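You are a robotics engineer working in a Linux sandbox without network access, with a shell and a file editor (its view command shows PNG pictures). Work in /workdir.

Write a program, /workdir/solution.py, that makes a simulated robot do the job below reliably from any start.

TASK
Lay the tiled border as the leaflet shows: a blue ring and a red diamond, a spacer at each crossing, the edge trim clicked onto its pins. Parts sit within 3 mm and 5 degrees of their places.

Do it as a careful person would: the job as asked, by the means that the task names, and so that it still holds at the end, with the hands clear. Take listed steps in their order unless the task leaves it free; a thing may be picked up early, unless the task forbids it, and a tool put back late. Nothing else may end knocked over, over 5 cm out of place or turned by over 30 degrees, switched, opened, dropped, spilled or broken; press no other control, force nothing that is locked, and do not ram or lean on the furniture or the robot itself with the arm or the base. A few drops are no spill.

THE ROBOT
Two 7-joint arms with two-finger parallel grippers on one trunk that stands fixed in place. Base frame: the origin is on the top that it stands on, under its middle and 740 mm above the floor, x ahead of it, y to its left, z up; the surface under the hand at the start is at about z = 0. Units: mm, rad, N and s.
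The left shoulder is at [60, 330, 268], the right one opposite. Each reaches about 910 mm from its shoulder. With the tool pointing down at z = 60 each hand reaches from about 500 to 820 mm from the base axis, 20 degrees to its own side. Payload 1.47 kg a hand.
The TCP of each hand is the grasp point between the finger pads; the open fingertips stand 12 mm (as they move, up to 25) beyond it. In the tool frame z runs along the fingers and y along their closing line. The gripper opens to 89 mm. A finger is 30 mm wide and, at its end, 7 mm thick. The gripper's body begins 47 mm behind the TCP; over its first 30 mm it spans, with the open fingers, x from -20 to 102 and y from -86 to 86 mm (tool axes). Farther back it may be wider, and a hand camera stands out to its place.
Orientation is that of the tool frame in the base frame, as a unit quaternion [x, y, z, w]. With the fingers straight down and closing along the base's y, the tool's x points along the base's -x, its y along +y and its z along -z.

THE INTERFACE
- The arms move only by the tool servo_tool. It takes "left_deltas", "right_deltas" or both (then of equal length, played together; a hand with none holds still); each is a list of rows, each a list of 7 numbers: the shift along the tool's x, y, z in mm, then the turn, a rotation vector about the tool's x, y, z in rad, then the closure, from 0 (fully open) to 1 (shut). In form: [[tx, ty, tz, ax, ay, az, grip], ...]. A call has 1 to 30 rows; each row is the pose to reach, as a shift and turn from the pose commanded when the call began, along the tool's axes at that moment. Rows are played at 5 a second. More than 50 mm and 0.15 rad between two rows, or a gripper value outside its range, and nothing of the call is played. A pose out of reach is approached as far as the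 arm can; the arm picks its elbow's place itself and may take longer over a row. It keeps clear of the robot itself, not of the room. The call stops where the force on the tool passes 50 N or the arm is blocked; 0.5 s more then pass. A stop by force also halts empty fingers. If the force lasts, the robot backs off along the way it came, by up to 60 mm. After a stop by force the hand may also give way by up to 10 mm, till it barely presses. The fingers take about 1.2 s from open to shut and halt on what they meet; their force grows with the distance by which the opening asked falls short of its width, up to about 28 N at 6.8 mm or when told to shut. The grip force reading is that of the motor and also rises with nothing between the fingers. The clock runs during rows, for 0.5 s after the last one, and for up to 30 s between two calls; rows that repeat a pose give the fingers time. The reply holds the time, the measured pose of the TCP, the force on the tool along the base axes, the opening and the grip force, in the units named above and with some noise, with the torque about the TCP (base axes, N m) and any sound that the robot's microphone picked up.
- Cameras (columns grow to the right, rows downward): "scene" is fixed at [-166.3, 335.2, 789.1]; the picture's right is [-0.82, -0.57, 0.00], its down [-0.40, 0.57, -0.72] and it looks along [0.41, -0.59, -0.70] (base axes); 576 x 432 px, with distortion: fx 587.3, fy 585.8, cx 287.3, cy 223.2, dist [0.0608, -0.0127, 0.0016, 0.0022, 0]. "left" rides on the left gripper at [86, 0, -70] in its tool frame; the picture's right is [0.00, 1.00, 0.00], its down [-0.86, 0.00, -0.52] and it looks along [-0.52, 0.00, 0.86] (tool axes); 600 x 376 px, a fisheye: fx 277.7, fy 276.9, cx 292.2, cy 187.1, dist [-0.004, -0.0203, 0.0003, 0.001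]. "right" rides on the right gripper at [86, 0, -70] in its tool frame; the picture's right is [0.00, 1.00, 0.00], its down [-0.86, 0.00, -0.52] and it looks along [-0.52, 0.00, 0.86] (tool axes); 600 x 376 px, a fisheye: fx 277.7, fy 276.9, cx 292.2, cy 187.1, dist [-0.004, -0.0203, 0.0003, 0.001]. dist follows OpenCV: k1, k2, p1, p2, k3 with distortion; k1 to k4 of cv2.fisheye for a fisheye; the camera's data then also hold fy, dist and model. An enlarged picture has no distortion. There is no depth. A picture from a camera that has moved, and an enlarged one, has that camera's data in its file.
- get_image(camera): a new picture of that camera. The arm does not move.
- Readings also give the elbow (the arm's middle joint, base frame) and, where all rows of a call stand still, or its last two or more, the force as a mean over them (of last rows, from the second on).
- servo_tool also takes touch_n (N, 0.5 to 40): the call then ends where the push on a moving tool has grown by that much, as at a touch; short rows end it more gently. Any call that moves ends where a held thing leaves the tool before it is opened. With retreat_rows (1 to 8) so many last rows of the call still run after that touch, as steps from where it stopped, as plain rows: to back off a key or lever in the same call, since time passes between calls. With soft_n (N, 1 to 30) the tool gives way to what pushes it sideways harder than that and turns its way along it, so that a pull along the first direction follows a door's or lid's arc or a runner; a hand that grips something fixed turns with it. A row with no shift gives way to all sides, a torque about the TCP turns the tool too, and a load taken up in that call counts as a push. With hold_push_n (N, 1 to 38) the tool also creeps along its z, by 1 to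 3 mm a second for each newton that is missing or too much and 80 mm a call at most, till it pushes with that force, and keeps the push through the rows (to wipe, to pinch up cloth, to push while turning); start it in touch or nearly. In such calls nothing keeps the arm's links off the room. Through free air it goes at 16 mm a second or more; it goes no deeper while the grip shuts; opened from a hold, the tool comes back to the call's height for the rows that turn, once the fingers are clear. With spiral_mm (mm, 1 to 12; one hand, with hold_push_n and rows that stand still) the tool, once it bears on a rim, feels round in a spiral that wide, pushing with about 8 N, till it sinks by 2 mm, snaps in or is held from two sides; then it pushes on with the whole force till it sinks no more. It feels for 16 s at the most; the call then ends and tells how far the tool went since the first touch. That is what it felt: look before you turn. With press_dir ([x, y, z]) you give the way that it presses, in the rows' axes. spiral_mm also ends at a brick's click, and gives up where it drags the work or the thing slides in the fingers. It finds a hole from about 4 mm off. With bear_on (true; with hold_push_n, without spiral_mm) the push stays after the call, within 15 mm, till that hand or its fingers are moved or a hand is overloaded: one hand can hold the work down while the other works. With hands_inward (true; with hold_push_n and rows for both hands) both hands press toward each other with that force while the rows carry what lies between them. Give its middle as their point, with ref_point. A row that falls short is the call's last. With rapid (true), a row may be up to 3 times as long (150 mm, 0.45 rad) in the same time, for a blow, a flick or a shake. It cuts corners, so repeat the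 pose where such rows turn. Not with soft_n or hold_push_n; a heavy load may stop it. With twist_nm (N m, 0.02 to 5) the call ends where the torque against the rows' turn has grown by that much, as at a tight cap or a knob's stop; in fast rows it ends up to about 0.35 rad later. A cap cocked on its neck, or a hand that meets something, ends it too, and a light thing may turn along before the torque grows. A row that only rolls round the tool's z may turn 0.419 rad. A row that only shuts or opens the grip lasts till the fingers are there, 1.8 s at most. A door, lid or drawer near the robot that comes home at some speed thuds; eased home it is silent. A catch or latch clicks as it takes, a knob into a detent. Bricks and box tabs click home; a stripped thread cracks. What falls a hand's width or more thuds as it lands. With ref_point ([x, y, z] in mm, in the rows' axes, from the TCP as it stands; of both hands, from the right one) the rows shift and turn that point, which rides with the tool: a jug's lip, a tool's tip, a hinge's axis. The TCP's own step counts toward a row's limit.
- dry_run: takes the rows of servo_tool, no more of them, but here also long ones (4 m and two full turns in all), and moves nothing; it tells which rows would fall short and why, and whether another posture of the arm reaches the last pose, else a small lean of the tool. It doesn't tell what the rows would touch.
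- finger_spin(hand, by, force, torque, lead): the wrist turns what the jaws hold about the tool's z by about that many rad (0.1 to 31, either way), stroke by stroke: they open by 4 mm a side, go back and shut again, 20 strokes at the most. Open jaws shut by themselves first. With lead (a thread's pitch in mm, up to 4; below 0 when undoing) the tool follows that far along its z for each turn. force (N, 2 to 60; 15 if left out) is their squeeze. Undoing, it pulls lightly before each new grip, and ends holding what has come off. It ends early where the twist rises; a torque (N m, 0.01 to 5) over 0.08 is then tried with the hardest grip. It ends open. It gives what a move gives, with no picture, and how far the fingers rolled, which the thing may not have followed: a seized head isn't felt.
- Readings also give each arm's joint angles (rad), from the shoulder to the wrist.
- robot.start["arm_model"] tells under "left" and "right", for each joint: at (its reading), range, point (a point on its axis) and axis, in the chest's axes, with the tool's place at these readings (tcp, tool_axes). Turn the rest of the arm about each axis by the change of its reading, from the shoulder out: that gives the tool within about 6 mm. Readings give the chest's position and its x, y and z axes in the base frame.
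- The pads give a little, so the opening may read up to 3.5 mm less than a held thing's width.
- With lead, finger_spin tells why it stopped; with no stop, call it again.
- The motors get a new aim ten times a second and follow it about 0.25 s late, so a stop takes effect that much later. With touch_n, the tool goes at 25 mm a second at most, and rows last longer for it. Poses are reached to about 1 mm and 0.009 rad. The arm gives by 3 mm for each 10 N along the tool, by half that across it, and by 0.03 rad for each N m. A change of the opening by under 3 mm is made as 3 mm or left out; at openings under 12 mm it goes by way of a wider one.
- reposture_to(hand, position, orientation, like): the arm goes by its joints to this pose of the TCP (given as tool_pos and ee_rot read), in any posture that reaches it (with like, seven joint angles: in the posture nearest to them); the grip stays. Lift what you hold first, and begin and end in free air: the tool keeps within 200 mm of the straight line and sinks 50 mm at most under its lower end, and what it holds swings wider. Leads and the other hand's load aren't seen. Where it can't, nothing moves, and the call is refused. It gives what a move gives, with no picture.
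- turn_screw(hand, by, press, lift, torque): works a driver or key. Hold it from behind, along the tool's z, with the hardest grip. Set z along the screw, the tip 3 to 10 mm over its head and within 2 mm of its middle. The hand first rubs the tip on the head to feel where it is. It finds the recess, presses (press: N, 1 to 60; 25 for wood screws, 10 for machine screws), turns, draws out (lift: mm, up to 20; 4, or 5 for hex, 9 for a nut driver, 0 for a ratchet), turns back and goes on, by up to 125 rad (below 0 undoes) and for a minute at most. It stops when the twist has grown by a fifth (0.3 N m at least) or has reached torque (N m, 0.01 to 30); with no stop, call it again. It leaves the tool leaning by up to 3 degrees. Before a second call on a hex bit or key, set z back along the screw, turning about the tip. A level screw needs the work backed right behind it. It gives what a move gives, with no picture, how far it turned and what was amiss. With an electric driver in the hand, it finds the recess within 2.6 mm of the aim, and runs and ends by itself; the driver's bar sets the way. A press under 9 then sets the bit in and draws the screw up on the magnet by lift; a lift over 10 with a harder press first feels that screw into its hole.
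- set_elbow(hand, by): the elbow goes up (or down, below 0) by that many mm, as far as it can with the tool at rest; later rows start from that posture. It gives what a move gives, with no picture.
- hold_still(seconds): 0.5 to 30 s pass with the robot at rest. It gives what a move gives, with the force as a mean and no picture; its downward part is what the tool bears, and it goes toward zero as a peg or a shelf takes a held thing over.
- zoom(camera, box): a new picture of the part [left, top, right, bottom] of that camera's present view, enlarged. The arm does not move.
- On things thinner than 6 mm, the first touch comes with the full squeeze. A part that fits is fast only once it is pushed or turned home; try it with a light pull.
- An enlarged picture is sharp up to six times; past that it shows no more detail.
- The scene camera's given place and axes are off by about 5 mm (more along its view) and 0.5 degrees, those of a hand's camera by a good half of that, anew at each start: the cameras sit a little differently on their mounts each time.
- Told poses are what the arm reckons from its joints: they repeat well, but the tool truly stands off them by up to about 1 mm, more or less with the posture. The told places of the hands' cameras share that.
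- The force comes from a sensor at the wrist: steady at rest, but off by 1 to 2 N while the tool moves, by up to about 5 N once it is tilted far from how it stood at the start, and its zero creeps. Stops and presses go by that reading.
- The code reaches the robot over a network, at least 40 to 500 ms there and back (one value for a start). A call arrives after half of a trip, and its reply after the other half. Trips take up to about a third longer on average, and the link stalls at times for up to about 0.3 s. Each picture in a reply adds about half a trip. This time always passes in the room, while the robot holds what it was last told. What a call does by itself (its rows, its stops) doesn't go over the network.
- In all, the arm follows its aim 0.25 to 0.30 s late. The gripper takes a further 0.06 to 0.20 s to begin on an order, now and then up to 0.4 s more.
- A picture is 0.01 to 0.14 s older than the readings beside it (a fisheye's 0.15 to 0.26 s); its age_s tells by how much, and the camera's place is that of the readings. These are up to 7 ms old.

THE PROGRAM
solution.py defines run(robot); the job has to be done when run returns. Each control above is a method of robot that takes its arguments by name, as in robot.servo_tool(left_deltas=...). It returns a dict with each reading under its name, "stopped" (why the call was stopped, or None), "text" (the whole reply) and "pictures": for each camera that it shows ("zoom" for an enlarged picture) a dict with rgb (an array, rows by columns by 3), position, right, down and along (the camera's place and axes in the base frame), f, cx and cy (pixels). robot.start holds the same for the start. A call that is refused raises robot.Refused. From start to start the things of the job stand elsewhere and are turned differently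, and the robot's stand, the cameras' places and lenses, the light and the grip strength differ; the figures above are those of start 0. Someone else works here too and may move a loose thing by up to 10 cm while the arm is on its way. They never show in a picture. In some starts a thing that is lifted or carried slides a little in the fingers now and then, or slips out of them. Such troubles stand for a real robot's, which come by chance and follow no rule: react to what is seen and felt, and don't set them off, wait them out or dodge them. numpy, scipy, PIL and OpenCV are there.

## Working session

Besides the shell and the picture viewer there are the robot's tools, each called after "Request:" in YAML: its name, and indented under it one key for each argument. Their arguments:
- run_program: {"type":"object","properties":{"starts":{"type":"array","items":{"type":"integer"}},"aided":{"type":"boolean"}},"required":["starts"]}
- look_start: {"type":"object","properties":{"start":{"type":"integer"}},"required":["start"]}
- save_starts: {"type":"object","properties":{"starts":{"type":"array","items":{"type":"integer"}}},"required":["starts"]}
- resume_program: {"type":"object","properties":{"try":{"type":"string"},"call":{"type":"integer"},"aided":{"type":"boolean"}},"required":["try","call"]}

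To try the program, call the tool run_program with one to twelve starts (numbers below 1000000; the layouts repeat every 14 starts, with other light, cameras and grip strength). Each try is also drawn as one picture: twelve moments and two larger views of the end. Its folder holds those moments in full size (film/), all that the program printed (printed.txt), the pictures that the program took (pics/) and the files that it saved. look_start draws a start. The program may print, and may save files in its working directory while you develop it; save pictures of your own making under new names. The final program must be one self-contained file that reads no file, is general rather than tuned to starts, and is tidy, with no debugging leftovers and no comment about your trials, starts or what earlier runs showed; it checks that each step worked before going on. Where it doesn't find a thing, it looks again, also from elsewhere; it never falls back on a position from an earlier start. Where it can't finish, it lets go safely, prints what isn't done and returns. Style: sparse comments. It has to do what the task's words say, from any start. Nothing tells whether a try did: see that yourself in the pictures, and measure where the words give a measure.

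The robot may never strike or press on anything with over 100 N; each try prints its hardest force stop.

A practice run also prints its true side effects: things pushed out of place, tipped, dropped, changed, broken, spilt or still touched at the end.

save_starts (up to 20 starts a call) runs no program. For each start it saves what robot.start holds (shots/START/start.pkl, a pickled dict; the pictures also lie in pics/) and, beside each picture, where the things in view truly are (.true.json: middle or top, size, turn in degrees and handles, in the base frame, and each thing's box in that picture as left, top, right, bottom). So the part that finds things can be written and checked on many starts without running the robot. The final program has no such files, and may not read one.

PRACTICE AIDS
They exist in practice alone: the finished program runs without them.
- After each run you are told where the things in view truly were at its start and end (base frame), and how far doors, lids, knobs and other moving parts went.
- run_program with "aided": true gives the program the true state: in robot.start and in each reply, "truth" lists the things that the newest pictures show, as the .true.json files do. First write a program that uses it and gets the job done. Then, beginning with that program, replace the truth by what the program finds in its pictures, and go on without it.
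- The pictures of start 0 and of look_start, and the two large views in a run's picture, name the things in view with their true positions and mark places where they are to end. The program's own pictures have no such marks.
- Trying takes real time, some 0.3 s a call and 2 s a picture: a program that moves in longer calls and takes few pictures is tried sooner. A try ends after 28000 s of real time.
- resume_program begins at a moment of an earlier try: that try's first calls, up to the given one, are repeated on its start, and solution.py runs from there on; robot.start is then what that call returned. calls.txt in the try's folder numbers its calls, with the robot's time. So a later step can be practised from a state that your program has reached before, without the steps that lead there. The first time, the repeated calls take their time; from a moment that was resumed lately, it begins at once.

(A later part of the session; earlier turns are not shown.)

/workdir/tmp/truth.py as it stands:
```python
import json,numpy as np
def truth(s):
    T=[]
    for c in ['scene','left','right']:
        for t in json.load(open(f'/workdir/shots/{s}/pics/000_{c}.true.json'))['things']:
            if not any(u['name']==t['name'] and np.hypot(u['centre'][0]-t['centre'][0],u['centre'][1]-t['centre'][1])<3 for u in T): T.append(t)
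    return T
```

```bash
cd /workdir && cat src/d.py src/z.py
```

```text
# ---------------------------------------------------------------- the job

ROWS = (26.75, -26.85)
COLUMNS = (-79.85, -26.62, 26.62, 79.85)


class Job:
    def __init__(self, robot):
        self.robot = robot
        self.arms = [Arm(robot, 'right'), Arm(robot, 'left')]
        self.room, self.carrying, self.failed = None, None, collections.Counter()

    # ------------------------------------------------------------ looking round

    def use(self, arm):
        for other in self.arms:
            if other is not arm and not other.parked:
                self.travel(other, PARKS[other.side])
                other.parked = True

    def travel(self, arm, pose):
        start = arm.aim
        if self.room is None or min(start[2, 3], pose[2, 3]) > 230:
            top = max(start[2, 3], pose[2, 3])
            way = [at_height(start, top)] * bool(top > start[2, 3] + 80) + [pose]
        else:
            way = self.room.route(arm, start, pose, 88.9 * (1 - arm.closure))
        if way is None:
            raise Trouble(f'no clear way for the {arm.side} arm')
        arm.go(*way)

    def look_round(self, arm, nudge):
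        self.use(arm)
        arm.ask(89)
        views = []
        for x, y, z, yaw in LOOKOUTS[arm.side]:
            self.travel(arm, place(x + nudge[0], y + nudge[1], z, yaw + nudge[2]))
            views.append(arm.look())
        return views

    def measure_board(self, arm, board):
        """Finds how the arm's camera sits, from three sides of the board."""
        views = []
        for yaw in (-PI / 2, PI, PI / 2):
            spots = (board @ place(x, y, 175, yaw) for x, y in ((0, 0), (0, 50), (20, 90), (0, 130)))
            self.travel(arm, next((pose for pose in spots if arm.ease(pose) > 40), board @ place(0, 170, 175, yaw)))
            views.append(arm.look(apply(board, lattice((-88, -133, BED), (78, 133, BED), 40))))
        return calibrate(arm.camera, views, board)

    def explore(self):
        right, left = self.arms
        for nudge in ((0, 0, 0), (-20, 30, 0.15), (10, -25, -0.1)):
            views, board = [], None
            for arm in (left, right):
                own = self.look_round(arm, nudge)
                learn_tint(arm.camera, own)
                views += own
                board = find_board(views) if board is None else board
                board = None if board is None else self.measure_board(arm, board)
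                note('board', arm.side, None if board is None else show(board), arm.camera.mount * (1, 1, 1, 57, 57, 57))  #DEV
            if board is not None and left.camera.mount.any():
                return self.take_stock(views, board)
        raise Trouble('the board was not found')

    def take_stock(self, views, board):
        laid = self.room.laid if self.room else {}
        bed = (board, *np.array(BOARD_BOXES[0], float))
        bare, table = table_map(views)
        covered = table & ~bare & ~footprint(bed, 14)
        allowed = table & (standing(covered, board[0, 3]) < 100) & ~footprint(bed, 2)
        parts = find_tiles(views, allowed) + find_spacers(views, allowed)
        for part in parts:
            allowed &= ~footprint(part.box(), 2)
        if 'trim' not in laid:
            parts += find_trim(views, allowed)
        tents = standing(covered, board[0, 3]) > 100
        tents = cv2.dilate(tents.astype(np.uint8), np.ones((37, 1), np.uint8)) > 0
        for part in parts:
            covered &= ~(footprint(part.box(), 4) | footprint(part.box(), 20) & ~tents)
        covered = cv2.morphologyEx(covered.astype(np.uint8), cv2.MORPH_OPEN, np.ones((4, 4), np.uint8)) > 0
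        self.room = Room(board, standing(covered, board[0, 3]), table & ~covered)
        self.room.loose, self.room.laid = parts, laid
        note('stock', ' '.join(f'{p.kind[0]}({p.pose[0, 3]:.0f},{p.pose[1, 3]:.0f})' for p in parts))  #DEV

    def search(self, attempt):
        nudge = ((0, 0, 0), (-25, 30, 0.15), (10, -25, -0.1))[attempt % 3]
        arms = sorted(self.arms, key=lambda arm: arm.parked)
        self.take_stock([view for arm in arms for view in self.look_round(arm, nudge)], self.room.board)

    def study(self, arm, subject, extent):
        """A close view on the board, set right by the board and by the tiles that lie on it."""
        room = self.room
        middle = apply(inv(room.board), subject.pose[:3, 3])
        lo, hi = np.maximum(middle[:2] - extent, (-88, -122)), np.minimum(middle[:2] + extent, (66, 122))
        area = apply(room.board, lattice((*lo, FACE - 4), (*hi, FACE - 4), 20))
        view = arm.look(area)
        view.shift = arm.shift
        others = [part for part in room.laid.values() if part is not subject]
        in_way = [subject.box(1.5)] + [part.box(1) for part in others if part.kind not in TILES]
        tiles = [part for part in others if part.kind in TILES and apart(part.pose, subject.pose) < 130]
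        things = [(view, board_edges(apply(inv(room.board), view.eye)), in_way + [t.box(0.6) for t in others])]
        things += [(view, TILES[tile.kind], in_way) for tile in tiles]
        frame = room.board @ place(*middle[:2], FACE)
        poses = [room.board] + [tile.pose for tile in tiles]
        x, found = refine(things, lambda x: [frame @ motion(x) @ inv(frame) @ T for T in poses],
                          (0.8, 0.8, 0.5, 0.001, 0.001, 0.002), (2.5, 1.5, 0.8, 0.6))
        if sum(share * count for share, count in found) > 40:
            view.shift = arm.shift = frame @ inv(motion(x)) @ inv(frame) @ view.shift
        note('   study', apply(view.shift, frame[:3, 3]) - frame[:3, 3], ' '.join(f'{s:.2f}/{n}' for s, n in found))  #DEV
        keep(view, [(t[1], T, t[2]) for t, T in zip(things, poses)])  #DEV
        return view

    # ------------------------------------------------------------ fetching

    def ways(self, plan):
        """The way to above the part, and the way with it to above its goal."""
        arm, room, pick = plan.arm, self.room, plan.pick
        there = room.route(arm, arm.aim, raised(pick, 70), plan.wide)
        lifted = raised(pick, max(12, FACE + 7 + plan.part.height - plan.part.pose[2, 3]))
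        back = there and room.route(arm, lifted, plan.hover, plan.part.width, plan)
        return (there, [lifted] + back) if back else None

    def workable(self, plan):
        self.use(plan.arm)
        ways = self.ways(plan)
        return ways and plan.arm.reaches([*ways[0], plan.pick, *ways[1], plan.goal @ plan.grip])

    def choose(self, wishes):
        room = self.room
        wanted = [part for part in room.loose if any(part.kind == wish[1] for wish in wishes)]
        if not wanted:
            raise Trouble('a part was not found')
        options = []
        for arm in self.arms:
            plans = [(cost + 4 * self.failed[plan.key] + 1.5 * arm.parked, plan)
                     for cost, plan in room.direct_plans(arm, wanted, wishes) if self.failed[plan.key] < 2]
            options.append(sorted(plans, key=lambda p: p[0])[:6])
        for plans in sorted(filter(None, options), key=lambda plans: plans[0][0]):
            for _, plan in plans:
                if self.workable(plan):
                    return plan

        def suits(part):
            if part not in wanted:
                return all(apart(part.pose, other.pose) > 90 for other in wanted)
            return any(cost < 2.5 for arm in self.arms for cost, _ in room.direct_plans(arm, [part], wishes))

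        near = [p for p in room.loose if p not in wanted and any(apart(p.pose, w.pose) < 140 for w in wanted)]
        for parts in (wanted, near):
            holds = [(cost + 1.5 * arm.parked, arm, part, grip) for arm in self.arms for part in parts
                     for cost, grip in room.holds(arm, part, False)[:6]]
            for _, arm, part, grip in sorted(holds, key=lambda h: h[0])[:20]:
                if self.failed[Plan(arm, part, grip, None, None).key] < 2:
                    plan = room.side_plan(arm, part, grip, suits)
                    if plan and self.workable(plan):
                        return plan
        raise Trouble('a part is out of reach')

    def spot(self, arm, part):
        """Measures a loose part from close by; False where it isn't there."""
        view = arm.look(None if part.kind == 'trim' else apply(part.pose, lattice((-42, -42, -8), (42, 42, -8), 21)))
        rows = part.edges(view, True)
        if part.kind == 'spacer':
            fits = [fit(view, rows, part.pose @ place(yaw=k * PI / 8), (3, 3, 0, 0, 0, 0.2), (5, 3, 1.5, 0.7))
                    for k in range(4)]
            pose, share = max(fits, key=lambda f: f[1])
        else:
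            pose, share = fit(view, rows, part.pose, (4, 4, 0, 0, 0, 0.05), (6, 4, 2, 1, 0.8))
        note('  spot', part.kind, show(pose), f'{share:.2f} moved {apart(pose, part.pose):.1f}')  #DEV
        keep(view, [(rows, pose, ())])  #DEV
        if share > 0.55:
            part.pose = pose
        return share > 0.55

    def fetch(self, wishes):
        """Brings a part to just above one of the wished places."""
        plan = None
        for _ in range(12):
            plan = plan or self.choose(wishes)
            arm, part = plan.arm, plan.part
            note('plan', arm.side, part.kind, show(part.pose), 'pick', show(plan.pick), '->', plan.slot, show(plan.goal))  #DEV
            arm.ask(plan.wide)
            self.travel(arm, raised(plan.pick, 70))
            if part.kind == 'spacer' and not hasattr(part, 'spotted'):
                part.spotted = self.spot(arm, part)
                if not part.spotted:
                    raise Trouble('a part is not where it was')
                plan = None
                continue
            if not self.spot(arm, part):
                raise Trouble('a part is not where it was')
            ways = self.ways(plan)
            if not ways or self.room.room_for(arm, [plan.pick], plan.wide, part) < 0.5:
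                plan = None
                continue
            self.failed[plan.key] += 1
            self.take(plan, ways[1])
            if plan.slot is not None:
                return plan
            self.put_down(plan)
            plan = None
        raise Trouble('a part could not be fetched')

    def take(self, plan, way):
        arm, part = plan.arm, plan.part
        arm.go_exactly(raised(plan.pick, 24))
        if arm.lower(24, 5, 4.8) < 22:
            raise Trouble('the fingers met something')
        arm.grip(0)
        note('  grip', arm.opening, arm.reply[arm.side + '_grip_force'])  #DEV
        if not -3.5 < arm.opening - part.width < 2:
            raise Trouble('the grip missed')
        self.carrying = plan
        self.room.loose.remove(part)
        arm.go(way[0], step=12, rest=0)
        arm.go_exactly(*way[1:])
        self.check_hold(plan)

    def check_hold(self, plan):
        if plan.arm.opening < plan.part.width - 4:
            raise Trouble('a part slipped from the fingers')

    def release(self, plan):
        plan.arm.grip(plan.part.width + 6)
        self.carrying = None
        if plan.slot is None:
            self.room.loose.append(plan.part)
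        else:
            self.room.laid[plan.slot] = plan.part

    def put_down(self, plan):
        arm, put = plan.arm, plan.goal @ plan.grip
        arm.go(raised(put, 26))
        went = arm.lower(29, 3.5, 3)
        self.check_hold(plan)
        plan.part.pose = plan.goal
        self.release(plan)
        arm.go(raised(arm.aim, 60))
        if went < 18:
            raise Trouble('something lay on the spot')

    def in_hand(self, plan, extent, resting=None):
        """Where the held part is; `resting` is the height of its top where it bears on something."""
        arm, part = plan.arm, plan.part
        self.check_hold(plan)
        part.pose = arm.shift @ arm.pose @ inv(plan.grip)
        view = self.study(arm, part, extent)
        hand = view.shift @ arm.pose
        guess = hand @ inv(plan.grip)
        if resting is not None:
            guess = at_height(guess, resting)
        spread = (3, 0.7, 0.8 if resting is None else 0.08, 0.005, 0.06, 0.15 if part.kind == 'spacer' else 0.01)
        view.camera.margin = 1.0 if part.kind == 'spacer' else -0.3
        pose, share = fit(view, part.edges(view), guess, spread, (3, 2, 1, 0.5, 0.5), axes=hand)
        view.camera.margin = 1.2
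        note('  held', show(inv(self.room.board) @ pose), f'{share:.2f} slid', show(inv(hand) @ pose @ plan.grip))  #DEV
        keep(view, [(part.edges(view), pose, ())])  #DEV
        if share < 0.5:
            raise Trouble('a part has shifted in the fingers')
        part.pose, plan.grip = pose, inv(pose) @ hand
        return pose

    def correction(self, pose, goal):
        """The motion that takes a part over its goal at its present height."""
        if lean(pose) < 0.025:
            pose = place(*pose[:3, 3], heading(pose))
        return at_height(goal, pose[2, 3]) @ inv(pose)

    # ------------------------------------------------------------ tiles

    def slot_pose(self, slot):
        """Blue goes on the left, red on the right, each motif's corner to its crossing."""
        x, y = ROWS[slot[0]], COLUMNS[slot[1]]
        toward = np.arctan2(1 if slot[1] % 2 == 0 else -1, -np.sign(x))
        return self.room.board @ place(x, y, FACE, toward - PI / 4)

    def lay_tile(self, slots):
        board, wishes = self.room.board, []
        for slot in slots:
            if slot not in self.room.laid:
                kind, goal = 'blue' if slot[1] > 1 else 'red', self.slot_pose(slot)
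                if slot in ((1, 1), (1, 2)):
                    goal = board @ place(-9.5) @ inv(board) @ goal
                wishes.append((slot, kind, goal, 0.0 if slot[1] in (0, 3) else 0.5))
        plan = self.fetch(wishes)
        arm, (row, column) = plan.arm, plan.slot
        off_rails = board @ place(-0.9 * (row == 0), 0.9 * ((column == 0) - (column == 3))) @ inv(board)
        for _ in range(3):
            pose = self.in_hand(plan, (90, 85))
            arm.go_exactly(self.correction(pose, off_rails @ plan.goal) @ arm.aim)
            drop = pose[2, 3] - FACE
            went = arm.lower(drop + 3, 3.5, 3)
            note('  down', round(went, 1), 'of', round(drop, 1))  #DEV
            if went > drop - 3:
                break
            arm.go_exactly(raised(arm.aim, went))
        else:
            raise Trouble('a tile does not go down')
        for _ in range(0 if plan.slot in ((1, 1), (1, 2)) else 1):
            pose = self.in_hand(plan, (90, 85), FACE)
            aim = place(*(plan.goal[:2, 3] - pose[:2, 3])) @ arm.aim
            if apart(pose, plan.goal) > 0.15:
                arm.go(raised(arm.aim, 3), raised(aim, 3), raised(aim, 0.3), rest=2)
        plan.part.pose = plan.goal
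        self.check_hold(plan)
        self.release(plan)
        self.true_up(arm, plan.slot)

    def true_up(self, arm, slot):
        """Checks a laid tile and slides it to its place with the fingertips on its face."""
        tile, goal = self.room.laid[slot], self.slot_pose(slot)
        for attempt in range(7):
            above = place(*tile.pose[:2, 3], 98, heading(arm.aim))
            arm.go(at_height(arm.aim, max(arm.aim[2, 3], 75)), above, rest=2)
            view = self.study(arm, tile, (90, 85))
            pose, share = fit(view, TILES[tile.kind], tile.pose, (2, 2, 0.1, 0.002, 0.002, 0.03), (4, 2.5, 1.5, 0.7, 0.5))
            keep(view, [(TILES[tile.kind], pose, ())])  #DEV
            if share < 0.6:
                del self.room.laid[slot]
                raise Trouble('a tile does not lie flat in its place')
            tile.pose = place(*pose[:2, 3], FACE, heading(pose))
            miss, turn = goal[:2, 3] - pose[:2, 3], wrap(heading(goal) - heading(pose))
            note('  tile', slot, 'off', -miss, round(-np.degrees(turn), 2), f'{share:.2f}')  #DEV
            slack = 1 + 0.2 * attempt
            if (abs(miss) < (0.35 * slack, 0.25 * slack)).all() and abs(turn) < 0.007 * slack:
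                return
            arm.ask(16)
            arm.go_exactly(at_height(arm.aim, 70), place(*pose[:2, 3], FACE + fingertip(16) + 3, heading(arm.aim)))
            arm.lower(6, 2.5, 1.5)
            turn = np.sign(turn) * max(abs(turn), 0.01) * (abs(turn) > 0.005)
            miss *= 1 + 0.25 / max(np.linalg.norm(miss), 0.3)
            aim = place(*miss, -1.2) @ arm.aim @ place(yaw=turn)
            arm.go(*[raised(arm.aim, -1.2)] * bool(np.linalg.norm(miss) > 3), aim, aim, aim, raised(aim, 6), step=3, rest=0)
            tile.pose = goal
        raise Trouble('a tile could not be set straight')

    # ------------------------------------------------------------ spacers

    def crossing(self, k):
        """The middle of the free cross between four tiles, and the widths of its two slits."""
        frame = self.room.board @ place(0, CROSSINGS[k])
        lo, hi = np.full(2, -9.0), np.full(2, 9.0)
        for row, column in itertools.product((0, 1), (k, k + 1)):
            pose = inv(frame) @ self.room.laid[row, column].pose
            pose = place(*pose[:2, 3], 0, wrap(heading(pose), PI / 2))
            side = np.sign(pose[:2, 3])
            near = apply(pose, np.c_[-side * np.array([[25, 25], [25, 15], [15, 25]]), np.zeros(3)])
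            for axis in (0, 1):
                edge = near[[0, axis + 1], axis]
                lo[axis], hi[axis] = (lo[axis], min(hi[axis], *edge)) if side[axis] > 0 else (max(lo[axis], *edge), hi[axis])
        return frame @ place(*(lo + hi) / 2, FACE + 16.5), hi - lo

    def set_spacer(self):
        room = self.room
        wishes = [(k, 'spacer', self.crossing(k)[0] @ place(yaw=turn * PI / 2), 0.0)
                  for k in range(3) if k not in room.laid for turn in range(4)]
        plan = self.fetch(wishes)
        arm, resting = plan.arm, None
        note('  crossing', plan.slot, self.crossing(plan.slot)[1])  #DEV
        for offset in ((0, 0), (0, 0), (0, 0), (0.3, 0), (-0.3, 0), (0, 0.3), (0, -0.3)):
            pose = self.in_hand(plan, (48, 48), resting)
            goal = place(*offset) @ plan.goal
            foot, lift = place(z=-25.5), 0 if resting is None else 3
            aim = raised(self.correction(pose @ foot, goal @ foot) @ arm.aim, lift)
            arm.go_exactly(raised(arm.aim, lift), aim)
            drop = pose[2, 3] + lift - goal[2, 3]
            went = arm.lower(drop + 2.5, 3, 1.3)
            note('  down', round(went, 1), 'of', round(drop, 1))  #DEV
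            if went > drop - 2:
                break
            resting = FACE + 25.5 if went < drop - 7 else None
        else:
            raise Trouble('a spacer does not go in')
        self.check_hold(plan)
        plan.part.pose = plan.goal
        self.release(plan)
        arm.go(raised(arm.aim, 45), rest=2)
        view = self.study(arm, plan.part, (48, 48))
        pose, share = fit(view, plan.part.edges(view), plan.goal, (0.5, 0.5, 2, 0.03, 0.03, 0.03), (2, 1, 0.6), [t.box() for s, t in room.laid.items() if t.kind in TILES])
        note('  spacer', show(inv(room.board) @ pose), f'{share:.2f}')  #DEV
        keep(view, [(plan.part.edges(view), pose, ())])  #DEV

    # ------------------------------------------------------------ trim

    def fit_trim(self):
        room = self.room
        seat = room.board @ place(-59, 0, FACE)
        plan = self.fetch([('trim', 'trim', raised(seat, DEPTHS['trim'] + 0.9), 0.0)])
        arm = plan.arm
        pose = self.in_hand(plan, (50, 125))
        over = self.correction(pose, seat) @ arm.aim
        outside = room.board @ place(-2.5) @ inv(room.board) @ over
        down = pose[2, 3] - 16 - 24
        arm.go_exactly(outside)
        arm.lower(down, 4, 3)
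        arm.go(raised(over, -down), step=3)
        rest = (arm.shift @ arm.aim)[2, 3] - fingertip(14) - FACE - 0.9
        went = arm.lower(rest, 4, 1.5)
        note('  down', round(went, 1), 'of', round(rest, 1))  #DEV
        plan.part.pose = seat
        self.release(plan)
        arm.go(raised(arm.aim, 50), rest=2)
        view = self.study(arm, plan.part, (50, 125))
        pose, share = fit(view, plan.part.edges(view), raised(seat, 1), (1, 1, 2, 0.02, 0.01, 0.01), (2, 1, 0.6))
        note('  trim', show(inv(room.board) @ pose), f'{share:.2f}')  #DEV
        keep(view, [(plan.part.edges(view), pose, ())])  #DEV
        self.press_trim(seat)

    def press_trim(self, seat):
        spots = [(abs(y) / 20 + 1.5 * arm.parked + max(0, 20 - arm.ease(pose)) / 5, arm, pose)
                 for arm in self.arms for y in (0, 20, -20, 40, -40, 60, -60) for yaw in (PI / 2, -PI / 2)
                 for pose in [seat @ place(0, y, fingertip(0) + 6, yaw)] if arm.ease(pose) > 0]
        for _, arm, pose in sorted(spots, key=lambda s: s[0]):
            self.use(arm)
            way = self.room.route(arm, arm.aim, raised(pose, 30), 20)
            if way and arm.reaches([*way, raised(pose, -8)]):
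                break
        else:
            raise Trouble('the trim is out of reach')
        arm.ask(0)
        arm.go(*way)
        arm.grip(0)
        arm.go_exactly(inv(arm.shift) @ pose)
        arm.lower(9, 3, 1.5)
        for force in (15, 24, 31, 38):
            arm.play([arm.aim] * 8, hold_push_n=force, soft_n=3)
            arm.aim = arm.pose
            note('  press', force, show(arm.pose), arm.reply[arm.side + '_ft_force'], brief(arm.reply))  #DEV
            if 'snap' in arm.reply['text']:
                break
        arm.go(raised(arm.aim, 50), step=12)

    # ------------------------------------------------------------ the whole

    def recover(self):
        for arm in self.arms:
            if arm.parked:
                continue
            plan, self.carrying = self.carrying, None
            if plan and arm.opening > plan.part.width - 4:
                arm.lower(60, 3.5, 3)
            arm.grip(min(arm.opening + 8, 89))
            arm.move(at_height(arm.aim, max(arm.aim[2, 3], 120)), step=15)

    def persist(self, step, *args):
        for attempt in range(5):
            try:
                return step(*args)
            except Trouble as trouble:
                note('TROUBLE', trouble)  #DEV
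                self.recover()
                if attempt == 4:
                    raise
                self.search(attempt)

    def work(self):
        self.explore()
        for slots in ([(0, column) for column in range(4)], [(1, 0), (1, 3)], [(1, 1), (1, 2)]):
            for _ in slots:
                self.persist(self.lay_tile, slots)
        for _ in CROSSINGS:
            self.persist(self.set_spacer)
        self.persist(self.fit_trim)
        for arm in self.arms:
            arm.ask(89)
        self.use(None)


def run(robot):
    job = Job(robot)
    try:
        job.work()
    except Trouble as trouble:
        print('Not done:', trouble)


# ---- development harness
import pickle, time, traceback, os
np.set_printoptions(precision=2, suppress=True, linewidth=200)
_LOG, _REC, _KEEP = [None], [], []
def note(*a):
    t = _REC[-1][2].get('time_s', 0) if _REC and isinstance(_REC[-1][2], dict) else 0
    print(f'{len(_REC):3d}', *a, file=_LOG[0], flush=True)
def show(T): return f'[{T[0,3]:.2f} {T[1,3]:.2f} {T[2,3]:.2f} y{np.degrees(heading(T)):.2f} l{np.degrees(lean(T)):.1f}]'
def brief(r):
    return ' | '.join(l for l in r['text'].split('\n') if not l.startswith(('left_', 'right_', 'chest', 'time')) and 'joints allow' not in l)[:260]
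def keep(view, items): pass
class _Recorder:
    def __init__(s, robot): s.robot, s.start, s.Refused = robot, robot.start, robot.Refused; s.t = {}
    def __getattr__(s, name):
        def call(**kw):
            t0 = time.time()
            try: r = getattr(s.robot, name)(**kw)
            except s.Refused as e:
                _REC.append((name, kw, str(e))); note('REFUSED', name, e); raise
            a = s.t.setdefault(name, [0, 0]); a[0] += 1; a[1] += time.time() - t0
            q = dict(r); q['pictures'] = {k: dict(p, rgb=cv2.imencode('.png', p['rgb'])[1]) for k, p in r.get('pictures', {}).items()}
            _REC.append((name, kw, q))
            if 'heard' in r.get('text', ''): note('  HEARD', brief(r))
            return r
        return call
_run = run
def run(robot):
    _LOG[0] = open('log.txt', 'w'); r = _Recorder(robot); t0 = time.time()
    try: _run(r)
    except Exception: traceback.print_exc(); traceback.print_exc(file=_LOG[0])
    note('END sim', [x[2].get('time_s') for x in _REC if isinstance(x[2], dict) and 'time_s' in x[2]][-1:], 'real', round(time.time() - t0), 'cpu', round(time.process_time()), {k: (v[0], round(v[1])) for k, v in r.t.items()})
    pickle.dump((robot.start, _REC), open('rec.pkl', 'wb'))
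```

```bash
cd /workdir && grep -v "study" runs/013_start0/log.txt | cut -c1-260 | grep -v " cut " | head -220
```

```text
 15 board left [305.42 -230.42 0.00 y0.16 l0.0] [ 0.7   2.28 -3.65  0.11  0.03  0.06]
 31 board right [305.99 -230.84 0.00 y0.43 l0.0] [0.54 1.76 3.3  0.07 0.15 0.09]
 31 stock r(289,-38) b(381,-54) r(287,-422) r(383,70) b(217,-503) r(404,-422) b(270,61) b(195,-416) s(119,-58) s(144,-115) s(216,-48) t(190,-198)
 32 plan right red [288.76 -38.29 16.00 y157.50 l0.0] pick [288.76 -38.29 33.14 y157.50 l0.0] -> (0, 0) [333.34 -310.48 28.00 y90.43 l0.0]
 34   spot red [290.06 -38.88 16.00 y157.67 l0.0] 0.90 moved 1.4
 37   grip 50.0 27.6
 40   held [27.38 -79.02 47.54 y90.31 l0.2] 0.99 slid [0.51 -0.20 -0.07 y0.19 l0.3]
 42   down 20.3 of 19.5
 43   held [26.82 -79.05 27.98 y89.95 l0.4] 0.98 slid [-0.20 -0.19 0.02 y0.09 l0.3]
 47   tile (0, 0) off [ 0.08 -0.24] 0.01 1.00
 48 dry right 18 right hand would fall short: row 7, 8, 9, 10, 11, 12, 13, 14 (row 7: the arm would meet the robot's body; short by 6.0 mm and 1.1 rad; another posture of the arm reaches the last pose)
 49 dry right 15 right hand would fall short: row 13, 14, 15 (row 13: the arm would meet the robot's body; short by 4.0 mm and 1.274 rad; another posture of the arm reaches the last pose)
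 50 plan right blue [381.26 -53.98 16.00 y-10.31 l0.0] pick [381.26 -53.98 33.14 y-100.31 l0.0] -> (0, 3) [332.14 -150.79 28.00 y-179.57 l0.0]
 53   spot blue [381.65 -55.22 16.00 y-10.31 l0.0] 0.98 moved 1.3
 56   grip 50.0 27.2
 60   held [26.60 78.13 47.88 y-179.87 l0.3] 0.99 slid [-2.03 -0.70 -0.51 y-0.05 l0.1]
 62   down 19.5 of 19.9
 63   held [26.51 79.75 28.01 y-179.91 l0.3] 1.00 slid [0.46 0.06 -0.08 y0.16 l0.1]
 67   tile (0, 3) off [-0.37 -0.18] 0.38 1.00
 72   tile (0, 3) off [-0.39 -0.35] 0.38 1.00
 77   tile (0, 3) off [-0.38 -0.53] 0.39 1.00
 82   tile (0, 3) off [-0.37  0.34] 0.15 1.00
 83 dry right 16 right hand would fall short: row 14, 15, 16 (row 14: the arm would meet the robot's body; short by 5.0 mm and 1.03 rad; another posture of the arm reaches the last pose)
 84 dry right 17 right hand would fall short: row 7, 8, 9, 10 (row 7: the arm would meet the robot's body; short by 3.0 mm and 0.454 rad; another posture of the arm reaches the last pose)
 85 dry right 18 right hand would fall short: row 7, 8, 9, 10, 11, 12, 13, 14, 15, 16, 17, 18 (row 7: the arm would meet the robot's body; short by 8.0 mm and 1.536 rad; another posture of the arm reaches the last pose)
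 86 plan right red [383.32 70.36 16.00 y-107.17 l0.0] pick [383.32 70.36 33.14 y162.83 l0.0] -> (0, 1) [332.94 -257.26 28.00 y-179.57 l0.0]
 88   spot red [383.95 69.18 16.00 y-106.81 l0.0] 0.90 moved 1.3
 91   grip 50.0 27.4
 94   held [27.56 -27.54 47.86 y-179.72 l0.4] 1.00 slid [-1.03 -0.90 -0.21 y0.21 l0.1]
 96   down 19.9 of 19.9
 97   held [26.21 -26.31 28.00 y-179.87 l0.2] 0.99 slid [-0.22 0.01 -0.13 y-0.01 l0.1]
101   tile (0, 1) off [-0.82  0.09] 0.3 0.99
106   tile (0, 1) off [-0.87  0.12] 0.3 0.99
111   tile (0, 1) off [-0.83  0.31] 0.28 1.00
116   tile (0, 1) off [-0.43 -0.1 ] 0.28 1.00
117 dry right 14 right hand would fall short: row 12, 13, 14 (row 12: the arm would meet the robot's body; short by 15.0 mm and 1.152 rad; another posture of the arm reaches the last pose)
118 dry right 15 right hand would fall short: row 13, 14, 15 (row 13: the arm would meet the robot's body; short by 10.0 mm and 1.187 rad; another posture of the arm reaches the last pose)
119 dry right 14 right hand would fall short: row 12, 13, 14 (row 12: the arm would meet the robot's body; short by 14.0 mm and 1.134 rad; another posture of the arm reaches the last pose)
120 dry right 15 right hand would fall short: row 13, 14, 15 (row 13: the arm would meet the robot's body; short by 13.0 mm and 1.187 rad; another posture of the arm reaches the last pose)
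121 dry right 15 right hand would fall short: row 13, 14, 15 (row 13: the arm would meet the robot's body; short by 9.0 mm and 1.169 rad; another posture of the arm reaches the last pose)
122 dry right 15 right hand would fall short: row 13, 14, 15 (row 13: the arm would meet the robot's body; short by 12.0 mm and 1.204 rad; another posture of the arm reaches the last pose)
124 plan left blue [270.04 61.36 16.00 y73.59 l0.0] pick [270.04 61.36 33.14 y73.59 l0.0] -> (0, 2) [332.54 -204.02 28.00 y90.43 l0.0]
126   spot blue [270.81 62.32 16.00 y73.58 l0.0] 0.99 moved 1.2
129   grip 50.0 27.7
132   held [28.79 27.19 47.76 y90.18 l0.2] 0.94 slid [0.66 -0.10 -0.26 y-0.24 l0.1]
134   down 20.1 of 19.8
135   held [25.87 25.97 27.99 y90.30 l0.3] 0.97 slid [-0.42 -0.16 0.12 y0.09 l0.1]
139   tile (0, 2) off [0.  0.4] 0.41 1.00
144   tile (0, 2) off [-0.05  0.49] 0.44 1.00
149   tile (0, 2) off [-0.05  0.38] 0.37 1.00
154   tile (0, 2) off [0.04 0.2 ] 0.29 1.00
157 plan right red [286.90 -421.81 16.00 y-1.07 l0.0] pick [286.90 -421.81 33.14 y178.93 l0.0] -> (1, 0) [279.74 -310.89 28.00 y0.43 l0.0]
159   spot red [285.66 -420.95 16.00 y-1.32 l0.0] 0.90 moved 1.5
162   grip 0.0 15.9
162 TROUBLE the grip missed
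182 stock b(217,-503) r(404,-423) b(195,-416) r(283,-517) s(119,-57) s(144,-115) s(216,-49) t(190,-199)
185 dry right 19 right hand would fall short: row 15, 16, 17, 18, 19 (row 15: the arm would meet the robot's body; short by 6.0 mm and 0.873 rad; another posture of the arm reaches the last pose)
186 plan right blue [217.23 -502.70 16.00 y-67.86 l0.0] pick [217.23 -502.70 33.14 y-157.86 l0.0] -> (1, 3) [278.54 -151.19 28.00 y-89.57 l0.0]
188   spot blue [215.76 -501.54 16.00 y-68.09 l0.0] 1.00 moved 1.9
191   grip 50.0 27.3
194   held [-26.88 79.24 47.54 y-89.88 l0.2] 0.92 slid [0.10 0.85 -0.15 y0.16 l0.0]
196   down 19.9 of 19.5
197   held [-26.76 78.96 27.98 y-89.82 l0.5] 0.97 slid [-0.56 -0.31 0.21 y0.05 l0.3]
201   tile (1, 3) off [-0.31  0.13] -0.11 0.88
202 plan right red [282.86 -517.36 16.00 y-0.28 l0.0] pick [282.86 -517.36 33.14 y179.72 l0.0] -> (1, 0) [279.74 -310.89 28.00 y0.43 l0.0]
204   spot red [283.11 -516.38 16.00 y-0.44 l0.0] 0.70 moved 1.0
207   grip 50.0 26.9
210   held [-26.37 -81.16 47.92 y0.08 l0.2] 0.93 slid [0.15 1.30 -0.56 y0.25 l0.2]
212   down 19.6 of 19.9
213   held [-27.32 -78.65 28.00 y0.43 l0.1] 0.96 slid [0.28 -0.36 -0.32 y0.09 l0.1]
217   tile (1, 0) off [-0.17  0.02] 0.49 1.00
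222   tile (1, 0) off [0.21 0.1 ] 0.31 1.00
223 plan right red [404.28 -422.52 16.00 y85.20 l0.0] pick [404.28 -422.52 33.14 y85.20 l0.0] -> (1, 1) [269.84 -257.73 28.00 y-89.57 l0.0]
225   spot red [403.04 -423.46 16.00 y85.32 l0.0] 0.90 moved 1.6
228   grip 50.0 27.5
232   held [-36.15 -28.47 46.92 y-89.98 l0.3] 0.85 slid [1.86 0.69 -0.75 y0.04 l0.4]
234   down 19.0 of 18.9
237   tile (1, 1) off [-9.21 -0.1 ] 0.38 1.00
242   tile (1, 1) off [-0.44  0.2 ] -0.04 1.00
247   tile (1, 1) off [0.13 0.4 ] 0.03 1.00
252   tile (1, 1) off [-0.22  0.11] -0.02 1.00
253 plan right blue [194.87 -416.29 16.00 y-178.94 l0.0] pick [199.47 -416.20 28.66 y-178.94 l11.5] -> None [240.00 -412.38 16.00 y-178.94 l0.0]
255   spot blue [194.16 -414.60 16.00 y-179.26 l0.0] 0.99 moved 1.8
258   grip 50.0 27.3
265 plan right blue [240.00 -412.38 16.00 y-178.94 l0.0] pick [240.00 -412.38 33.14 y-88.94 l0.0] -> (1, 2) [269.44 -204.49 28.00 y0.43 l0.0]
267   spot blue [239.96 -412.93 16.00 y-178.53 l0.0] 0.93 moved 0.6
270   grip 50.0 26.9
274   held [-36.36 25.84 47.82 y0.74 l0.3] 0.95 slid [-0.81 -0.76 -0.24 y0.35 l0.3]
276   down 20.0 of 19.8
279   tile (1, 2) off [-10.1   -0.08] -0.27 1.00
284   tile (1, 2) off [-1.31 -0.25] -0.3 1.00
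289   tile (1, 2) off [-0.81  0.15] 0.05 1.00
294   tile (1, 2) off [-0.1   0.06] 0.01 1.00
295 dry right 26 right hand would fall short: row 7, 8, 9, 10, 14, 15, 16, 17, 18, 19, 20, 21, 22, 23, 24, 25, 26 (row 7: joint 2, 7 at its end (1 is at the shoulder); short by 7.0 mm and 1.414 rad; another posture of the arm reaches the last pose
296 dry right 23 right hand would fall short: row 7, 8, 9, 10, 14, 15, 16, 17, 18, 19, 20, 21, 22, 23 (row 7: joint 2, 7 at its end (1 is at the shoulder); short by 7.0 mm and 1.414 rad; another posture of the arm reaches the last pose)
297 dry right 21 right hand would fall short: row 7, 8, 9, 10, 15, 16, 17, 18, 19, 20, 21 (row 7: joint 2, 7 at its end (1 is at the shoulder); short by 7.0 mm and 1.414 rad; another posture of the arm reaches the last pose)
298 dry right 20 right hand would fall short: row 7, 8, 9, 10, 16, 17, 18, 19, 20 (row 7: joint 2, 7 at its end (1 is at the shoulder); short by 7.0 mm and 1.414 rad; another posture of the arm reaches the last pose)
299 dry right 23 right hand would fall short: row 7, 8, 9, 10, 14, 15, 16, 17, 18, 19, 20, 21, 22, 23 (row 7: joint 2, 7 at its end (1 is at the shoulder); short by 7.0 mm and 1.414 rad; another posture of the arm reaches the last pose)
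300 dry right 21 right hand would fall short: row 7, 8, 9, 10, 15, 16, 17, 18, 19, 20, 21 (row 7: joint 2, 7 at its end (1 is at the shoulder); short by 7.0 mm and 1.414 rad; another posture of the arm reaches the last pose)
302 plan left spacer [118.78 -57.27 25.50 y0.00 l0.0] pick [123.73 -52.32 40.90 y45.00 l0.0] -> 0 [306.23 -284.06 44.50 y0.43 l0.0]
304   spot spacer [117.85 -57.98 25.50 y-5.46 l0.0] 0.99 moved 1.2
305 plan left spacer [117.85 -57.98 25.50 y-5.46 l0.0] pick [123.25 -53.52 40.90 y39.54 l0.0] -> 0 [306.23 -284.06 44.50 y0.43 l0.0]
307   spot spacer [117.45 -57.43 25.50 y-5.50 l0.0] 1.00 moved 0.7
310   grip 9.4 27.8
312   crossing 0 [3.11 2.77]
313   held [0.39 -52.43 55.47 y0.30 l1.1] 0.93 slid [0.40 -0.61 -0.89 y-0.16 l1.1]
315   down 13.2 of 11.0
318   spacer [0.20 -53.58 43.52 y-0.55 l1.4] 0.93
319 plan left spacer [143.57 -115.03 25.50 y0.00 l0.0] pick [148.52 -110.08 40.90 y45.00 l0.0] -> 1 [305.62 -230.75 44.50 y0.43 l0.0]
321   spot spacer [143.94 -113.67 25.50 y-0.40 l0.0] 1.00 moved 1.4
322 plan left spacer [143.94 -113.67 25.50 y-0.40 l0.0] pick [148.93 -108.76 40.90 y44.60 l0.0] -> 1 [305.62 -230.75 44.50 y0.43 l0.0]
324   spot spacer [143.77 -113.76 25.50 y-0.33 l0.0] 0.99 moved 0.2
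327   grip 9.4 27.8
329   crossing 1 [3.14 3.21]
330   held [0.48 0.48 56.77 y1.21 l1.4] 0.96 slid [-0.50 -0.27 -0.76 y0.75 l1.6]
332   down 12.5 of 12.3
335   spacer [-0.34 0.08 42.54 y-0.43 l1.1] 0.96
336 plan left spacer [216.03 -48.88 25.50 y0.00 l0.0] pick [220.98 -43.93 40.90 y45.00 l0.0] -> 2 [305.33 -177.50 44.50 y0.43 l0.0]
338   spot spacer [215.69 -47.93 25.50 y26.75 l0.0] 1.00 moved 1.0
339 plan left spacer [215.69 -47.93 25.50 y26.75 l0.0] pick [217.88 -41.29 40.90 y71.75 l0.0] -> 2 [305.33 -177.50 44.50 y0.43 l0.0]
341   spot spacer [215.70 -47.89 25.50 y26.90 l0.0] 1.00 moved 0.0
344   grip 9.4 27.5
346   crossing 2 [3.38 3.19]
347   held [0.34 53.69 56.29 y0.90 l1.4] 0.99 slid [-0.48 -0.34 -0.83 y0.68 l1.5]
349   down 12.8 of 11.8
352   spacer [-0.40 53.32 42.84 y-0.69 l1.1] 0.98
353 plan left trim [189.60 -198.62 16.00 y-4.26 l0.0] pick [191.45 -173.69 35.64 y85.74 l0.0] -> trim [246.99 -231.28 34.40 y0.43 l0.0]
355   spot trim [189.78 -199.02 16.00 y-4.32 l0.0] 0.18 moved 0.4
355 TROUBLE a part is not where it was
375 stock t(190,-198)
376 plan right trim [189.54 -198.29 16.00 y-4.25 l0.0] pick [191.40 -173.36 35.64 y-94.25 l0.0] -> trim [246.99 -231.28 34.40 y0.43 l0.0]
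378   spot trim [189.84 -198.64 16.00 y-3.88 l0.0] 0.87 moved 0.5
381   grip 14.0 28.2
384   held [-58.74 -0.38 46.97 y0.69 l0.1] 0.90 slid [-0.51 -0.12 0.56 y0.39 l0.1]
388   down 7.5 of 6.2
391   trim [-59.22 1.21 32.44 y0.01 l1.9] 0.83
397   press 15 [247.00 -231.60 53.70 y-89.19 l0.2] [-0.6, -0.2, 13.8] 
398   press 24 [247.00 -231.70 53.50 y-89.19 l0.4] [-2.1, 0.7, 24.5] 
399   HEARD heard: snap
399   press 31 [246.40 -232.20 52.30 y-89.19 l0.4] [-2.7, -1.8, 30.3] heard: snap
400 TROUBLE the right arm was stopped on its way
421 stock 
421 TROUBLE a part was not found
442 stock 
442 TROUBLE a part was not found
463 stock 
463 TROUBLE a part was not found
465 END sim [758.4] real 848 cpu 31 {'servo_tool': (310, 670), 'get_image': (50, 44), 'zoom': (68, 59), 'dry_run': (37, 47)}
```

```bash
cd /workdir && cat tmp/replay.py; sed -n 1,80p tmp/dev.py; ls runs/013_start0; awk '$1>=395 && $1<=403' runs/013_start0/log.txt | cut -c1-500
```

```text
# usage: replay.py RUN [out picture numbers...]; replays recorded replies through the present src
exec(open('/workdir/tmp/dev.py').read())
import os
def note(*a): print(f'{RB.k:3d}',*a) if RB.k>=QUIET else None
def show(T): return f'[{T[0,3]:.2f} {T[1,3]:.2f} {T[2,3]:.2f} y{np.degrees(heading(T)):.2f} l{np.degrees(lean(T)):.1f}]'
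def brief(r): return ' | '.join(l for l in r['text'].split('\n') if not l.startswith(('left_', 'right_', 'chest', 'time')) and 'joints allow' not in l)[:260]
KEPT={}; QUIET=0
def keep(view,items): KEPT.setdefault(RB.k,(view,[]))[1].extend(items)
class End(BaseException): pass
class Replay:
    class Refused(Exception): pass
    def __init__(s,run,stop=10**9):
        s.start,s.rec=pickle.load(open(glob.glob(f'/workdir/runs/{run}*/rec.pkl')[0],'rb')); s.k=0; s.stop=stop
    def __getattr__(s,name):
        def call(**kw):
            if s.k>=min(len(s.rec),s.stop) or s.rec[s.k][0]!=name: print('replay ends at',s.k,name); raise End()
            r=s.rec[s.k][2]; s.k+=1
            if isinstance(r,str): raise s.Refused(r)
            r=dict(r); r['pictures']={k:dict(p,rgb=cv2.imdecode(p['rgb'],1)) for k,p in r['pictures'].items()}
            return r
        return call
def replay(run,stop=10**9,quiet=0):
    global RB,JOB,QUIET
    QUIET=quiet; RB=Replay(run,stop); JOB=Job(RB)
    try: JOB.work()
    except End: pass
    except Trouble as t: print('Trouble',t)
    return JOB
def pic(k,scale=1,marks=True):
    view,items=KEPT[k]; im=None
    for rows,T,boxes in items if marks else []: im=draw(view,[(rows,T)],scale,im,boxes)
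    if im is None: im=draw(view,[],scale)
    cv2.putText(im,str(k),(5,20),0,.7,(255,255,255),2); return im
def raw(run,ks,cols=3):
    rec=Replay(run).rec; ims=[]
    for k in ks:
        im=np.clip(cv2.imdecode(list(rec[k-1][2]['pictures'].values())[0]['rgb'],1)[:,:,::-1]*1.2,0,255).astype(np.uint8).copy(); cv2.putText(im,str(k),(5,20),0,.7,(255,255,255),2); ims.append(im)
    montage(ims,cols)
if __name__=='__main__' and len(sys.argv)>1:
    ks=[int(a) for a in sys.argv[2:]]
    replay(sys.argv[1],max(ks) if ks else 10**9,min(ks) if ks else 0)
    if ks: montage([pic(k) for k in ks if k in KEPT],3)
import sys,pickle,glob,json
for _n in 'abcd':
    try: exec(compile(open(f'/workdir/src/{_n}.py').read(),f'/workdir/src/{_n}.py','exec'))
    except FileNotFoundError: pass
np.set_printoptions(precision=2,suppress=True,linewidth=170)
sys.path.insert(0,'/workdir/tmp')
from truth import truth
def oldtool(q):
    return rigid(Rotation.from_rotvec([0,0,q[3]]).as_matrix()@Rotation.from_rotvec([q[4],q[5],0]).as_matrix()@np.diag([-1.,1,-1]),q[:3])
def oldview(p,mount=None):
    if isinstance(p,str): p=pickle.load(open(p,'rb'))
    if 'q' in p: tool=oldtool(p['q'])
    else:
        u,_,v=np.linalg.svd(np.c_[p['right'],p['down'],p['along']]); tool=rigid(u@v,p['position'])@inv(rigid(CAMERA_AXES,CAMERA_AT))
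    return View(p,tool@np.diag([-1.,1,-1,1]),p.get('opening',88.9),Camera() if mount is None else mount)
def draw(view,items,k=1.5,im=None,boxes=()):
    if im is None: im=cv2.resize(np.clip(view.rgb[:,:,::-1]*1.2,0,255).astype(np.uint8),None,fx=k,fy=k,interpolation=cv2.INTER_CUBIC)
    for rows,T in items:
        rows=rows(T) if callable(rows) else rows
        P=apply(T,rows[:,:3]); ok=view.sees(P,boxes)
        for u,o in zip(view.project(P),ok):
            if abs(u).max()<5000: cv2.circle(im,tuple((((u+.5)*k-.5)*16).astype(int).tolist()),20,(0,255,255) if o else (255,0,255),-1,cv2.LINE_AA,4)
    return im
def drawhand(view,im,k=1.5):
    for T,lo,hi in hand_boxes(view.shift@view.hand,view.opening,0):
        P=apply(T,np.vstack([np.linspace(a,b,30) for a,b in itertools.combinations(corners(lo,hi),2) if (a!=b).sum()==1]))
        for u in view.project(P):
            if abs(u).max()<5000: cv2.circle(im,tuple((((u+.5)*k-.5)).astype(int).tolist()),1,(255,255,0),-1)
    return im
def montage(ims,cols,out='/workdir/tmp/g1.png'):
    h=max(i.shape[0] for i in ims); w=max(i.shape[1] for i in ims)
    o=np.zeros((h*((len(ims)+cols-1)//cols),w*cols,3),np.uint8)
    for k,i in enumerate(ims): o[k//cols*h:k//cols*h+i.shape[0], k%cols*w:k%cols*w+i.shape[1]]=i
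    cv2.imwrite(out,o)
def show(T): return f'[{T[0,3]:.2f} {T[1,3]:.2f} {T[2,3]:.2f} yaw {np.degrees(heading(T)):.2f} lean {np.degrees(lean(T)):.2f}]'
calls.txt
film
film.png
log.txt
pics
printed.txt
rec.pkl
solution.py
396   cut right [246.80 -231.90 53.90 y-89.19 l0.3] aim [246.89 -231.31 49.81 y-89.68 l0.1] stopped in row 5 (right hand): the force on the tool changed by as much as was asked; the commanded pose now lies on the row's line, as far along as the tool got [0.1, 0.6, 1.0] stopped in row 5 (right hand): the force on the tool changed by as much as was asked; the commanded pose now lies on the row's line, as far along as the tool got
397   press 15 [247.00 -231.60 53.70 y-89.19 l0.2] [-0.6, -0.2, 13.8] 
398   press 24 [247.00 -231.70 53.50 y-89.19 l0.4] [-2.1, 0.7, 24.5] 
399   HEARD heard: snap
399   press 31 [246.40 -232.20 52.30 y-89.19 l0.4] [-2.7, -1.8, 30.3] heard: snap
400   cut right [241.00 -233.50 90.90 y-89.11 l0.3] aim [246.40 -232.20 102.30 y-89.19 l0.4] None [-0.1, 0.8, 0.1] 
400 TROUBLE the right arm was stopped on its way
```

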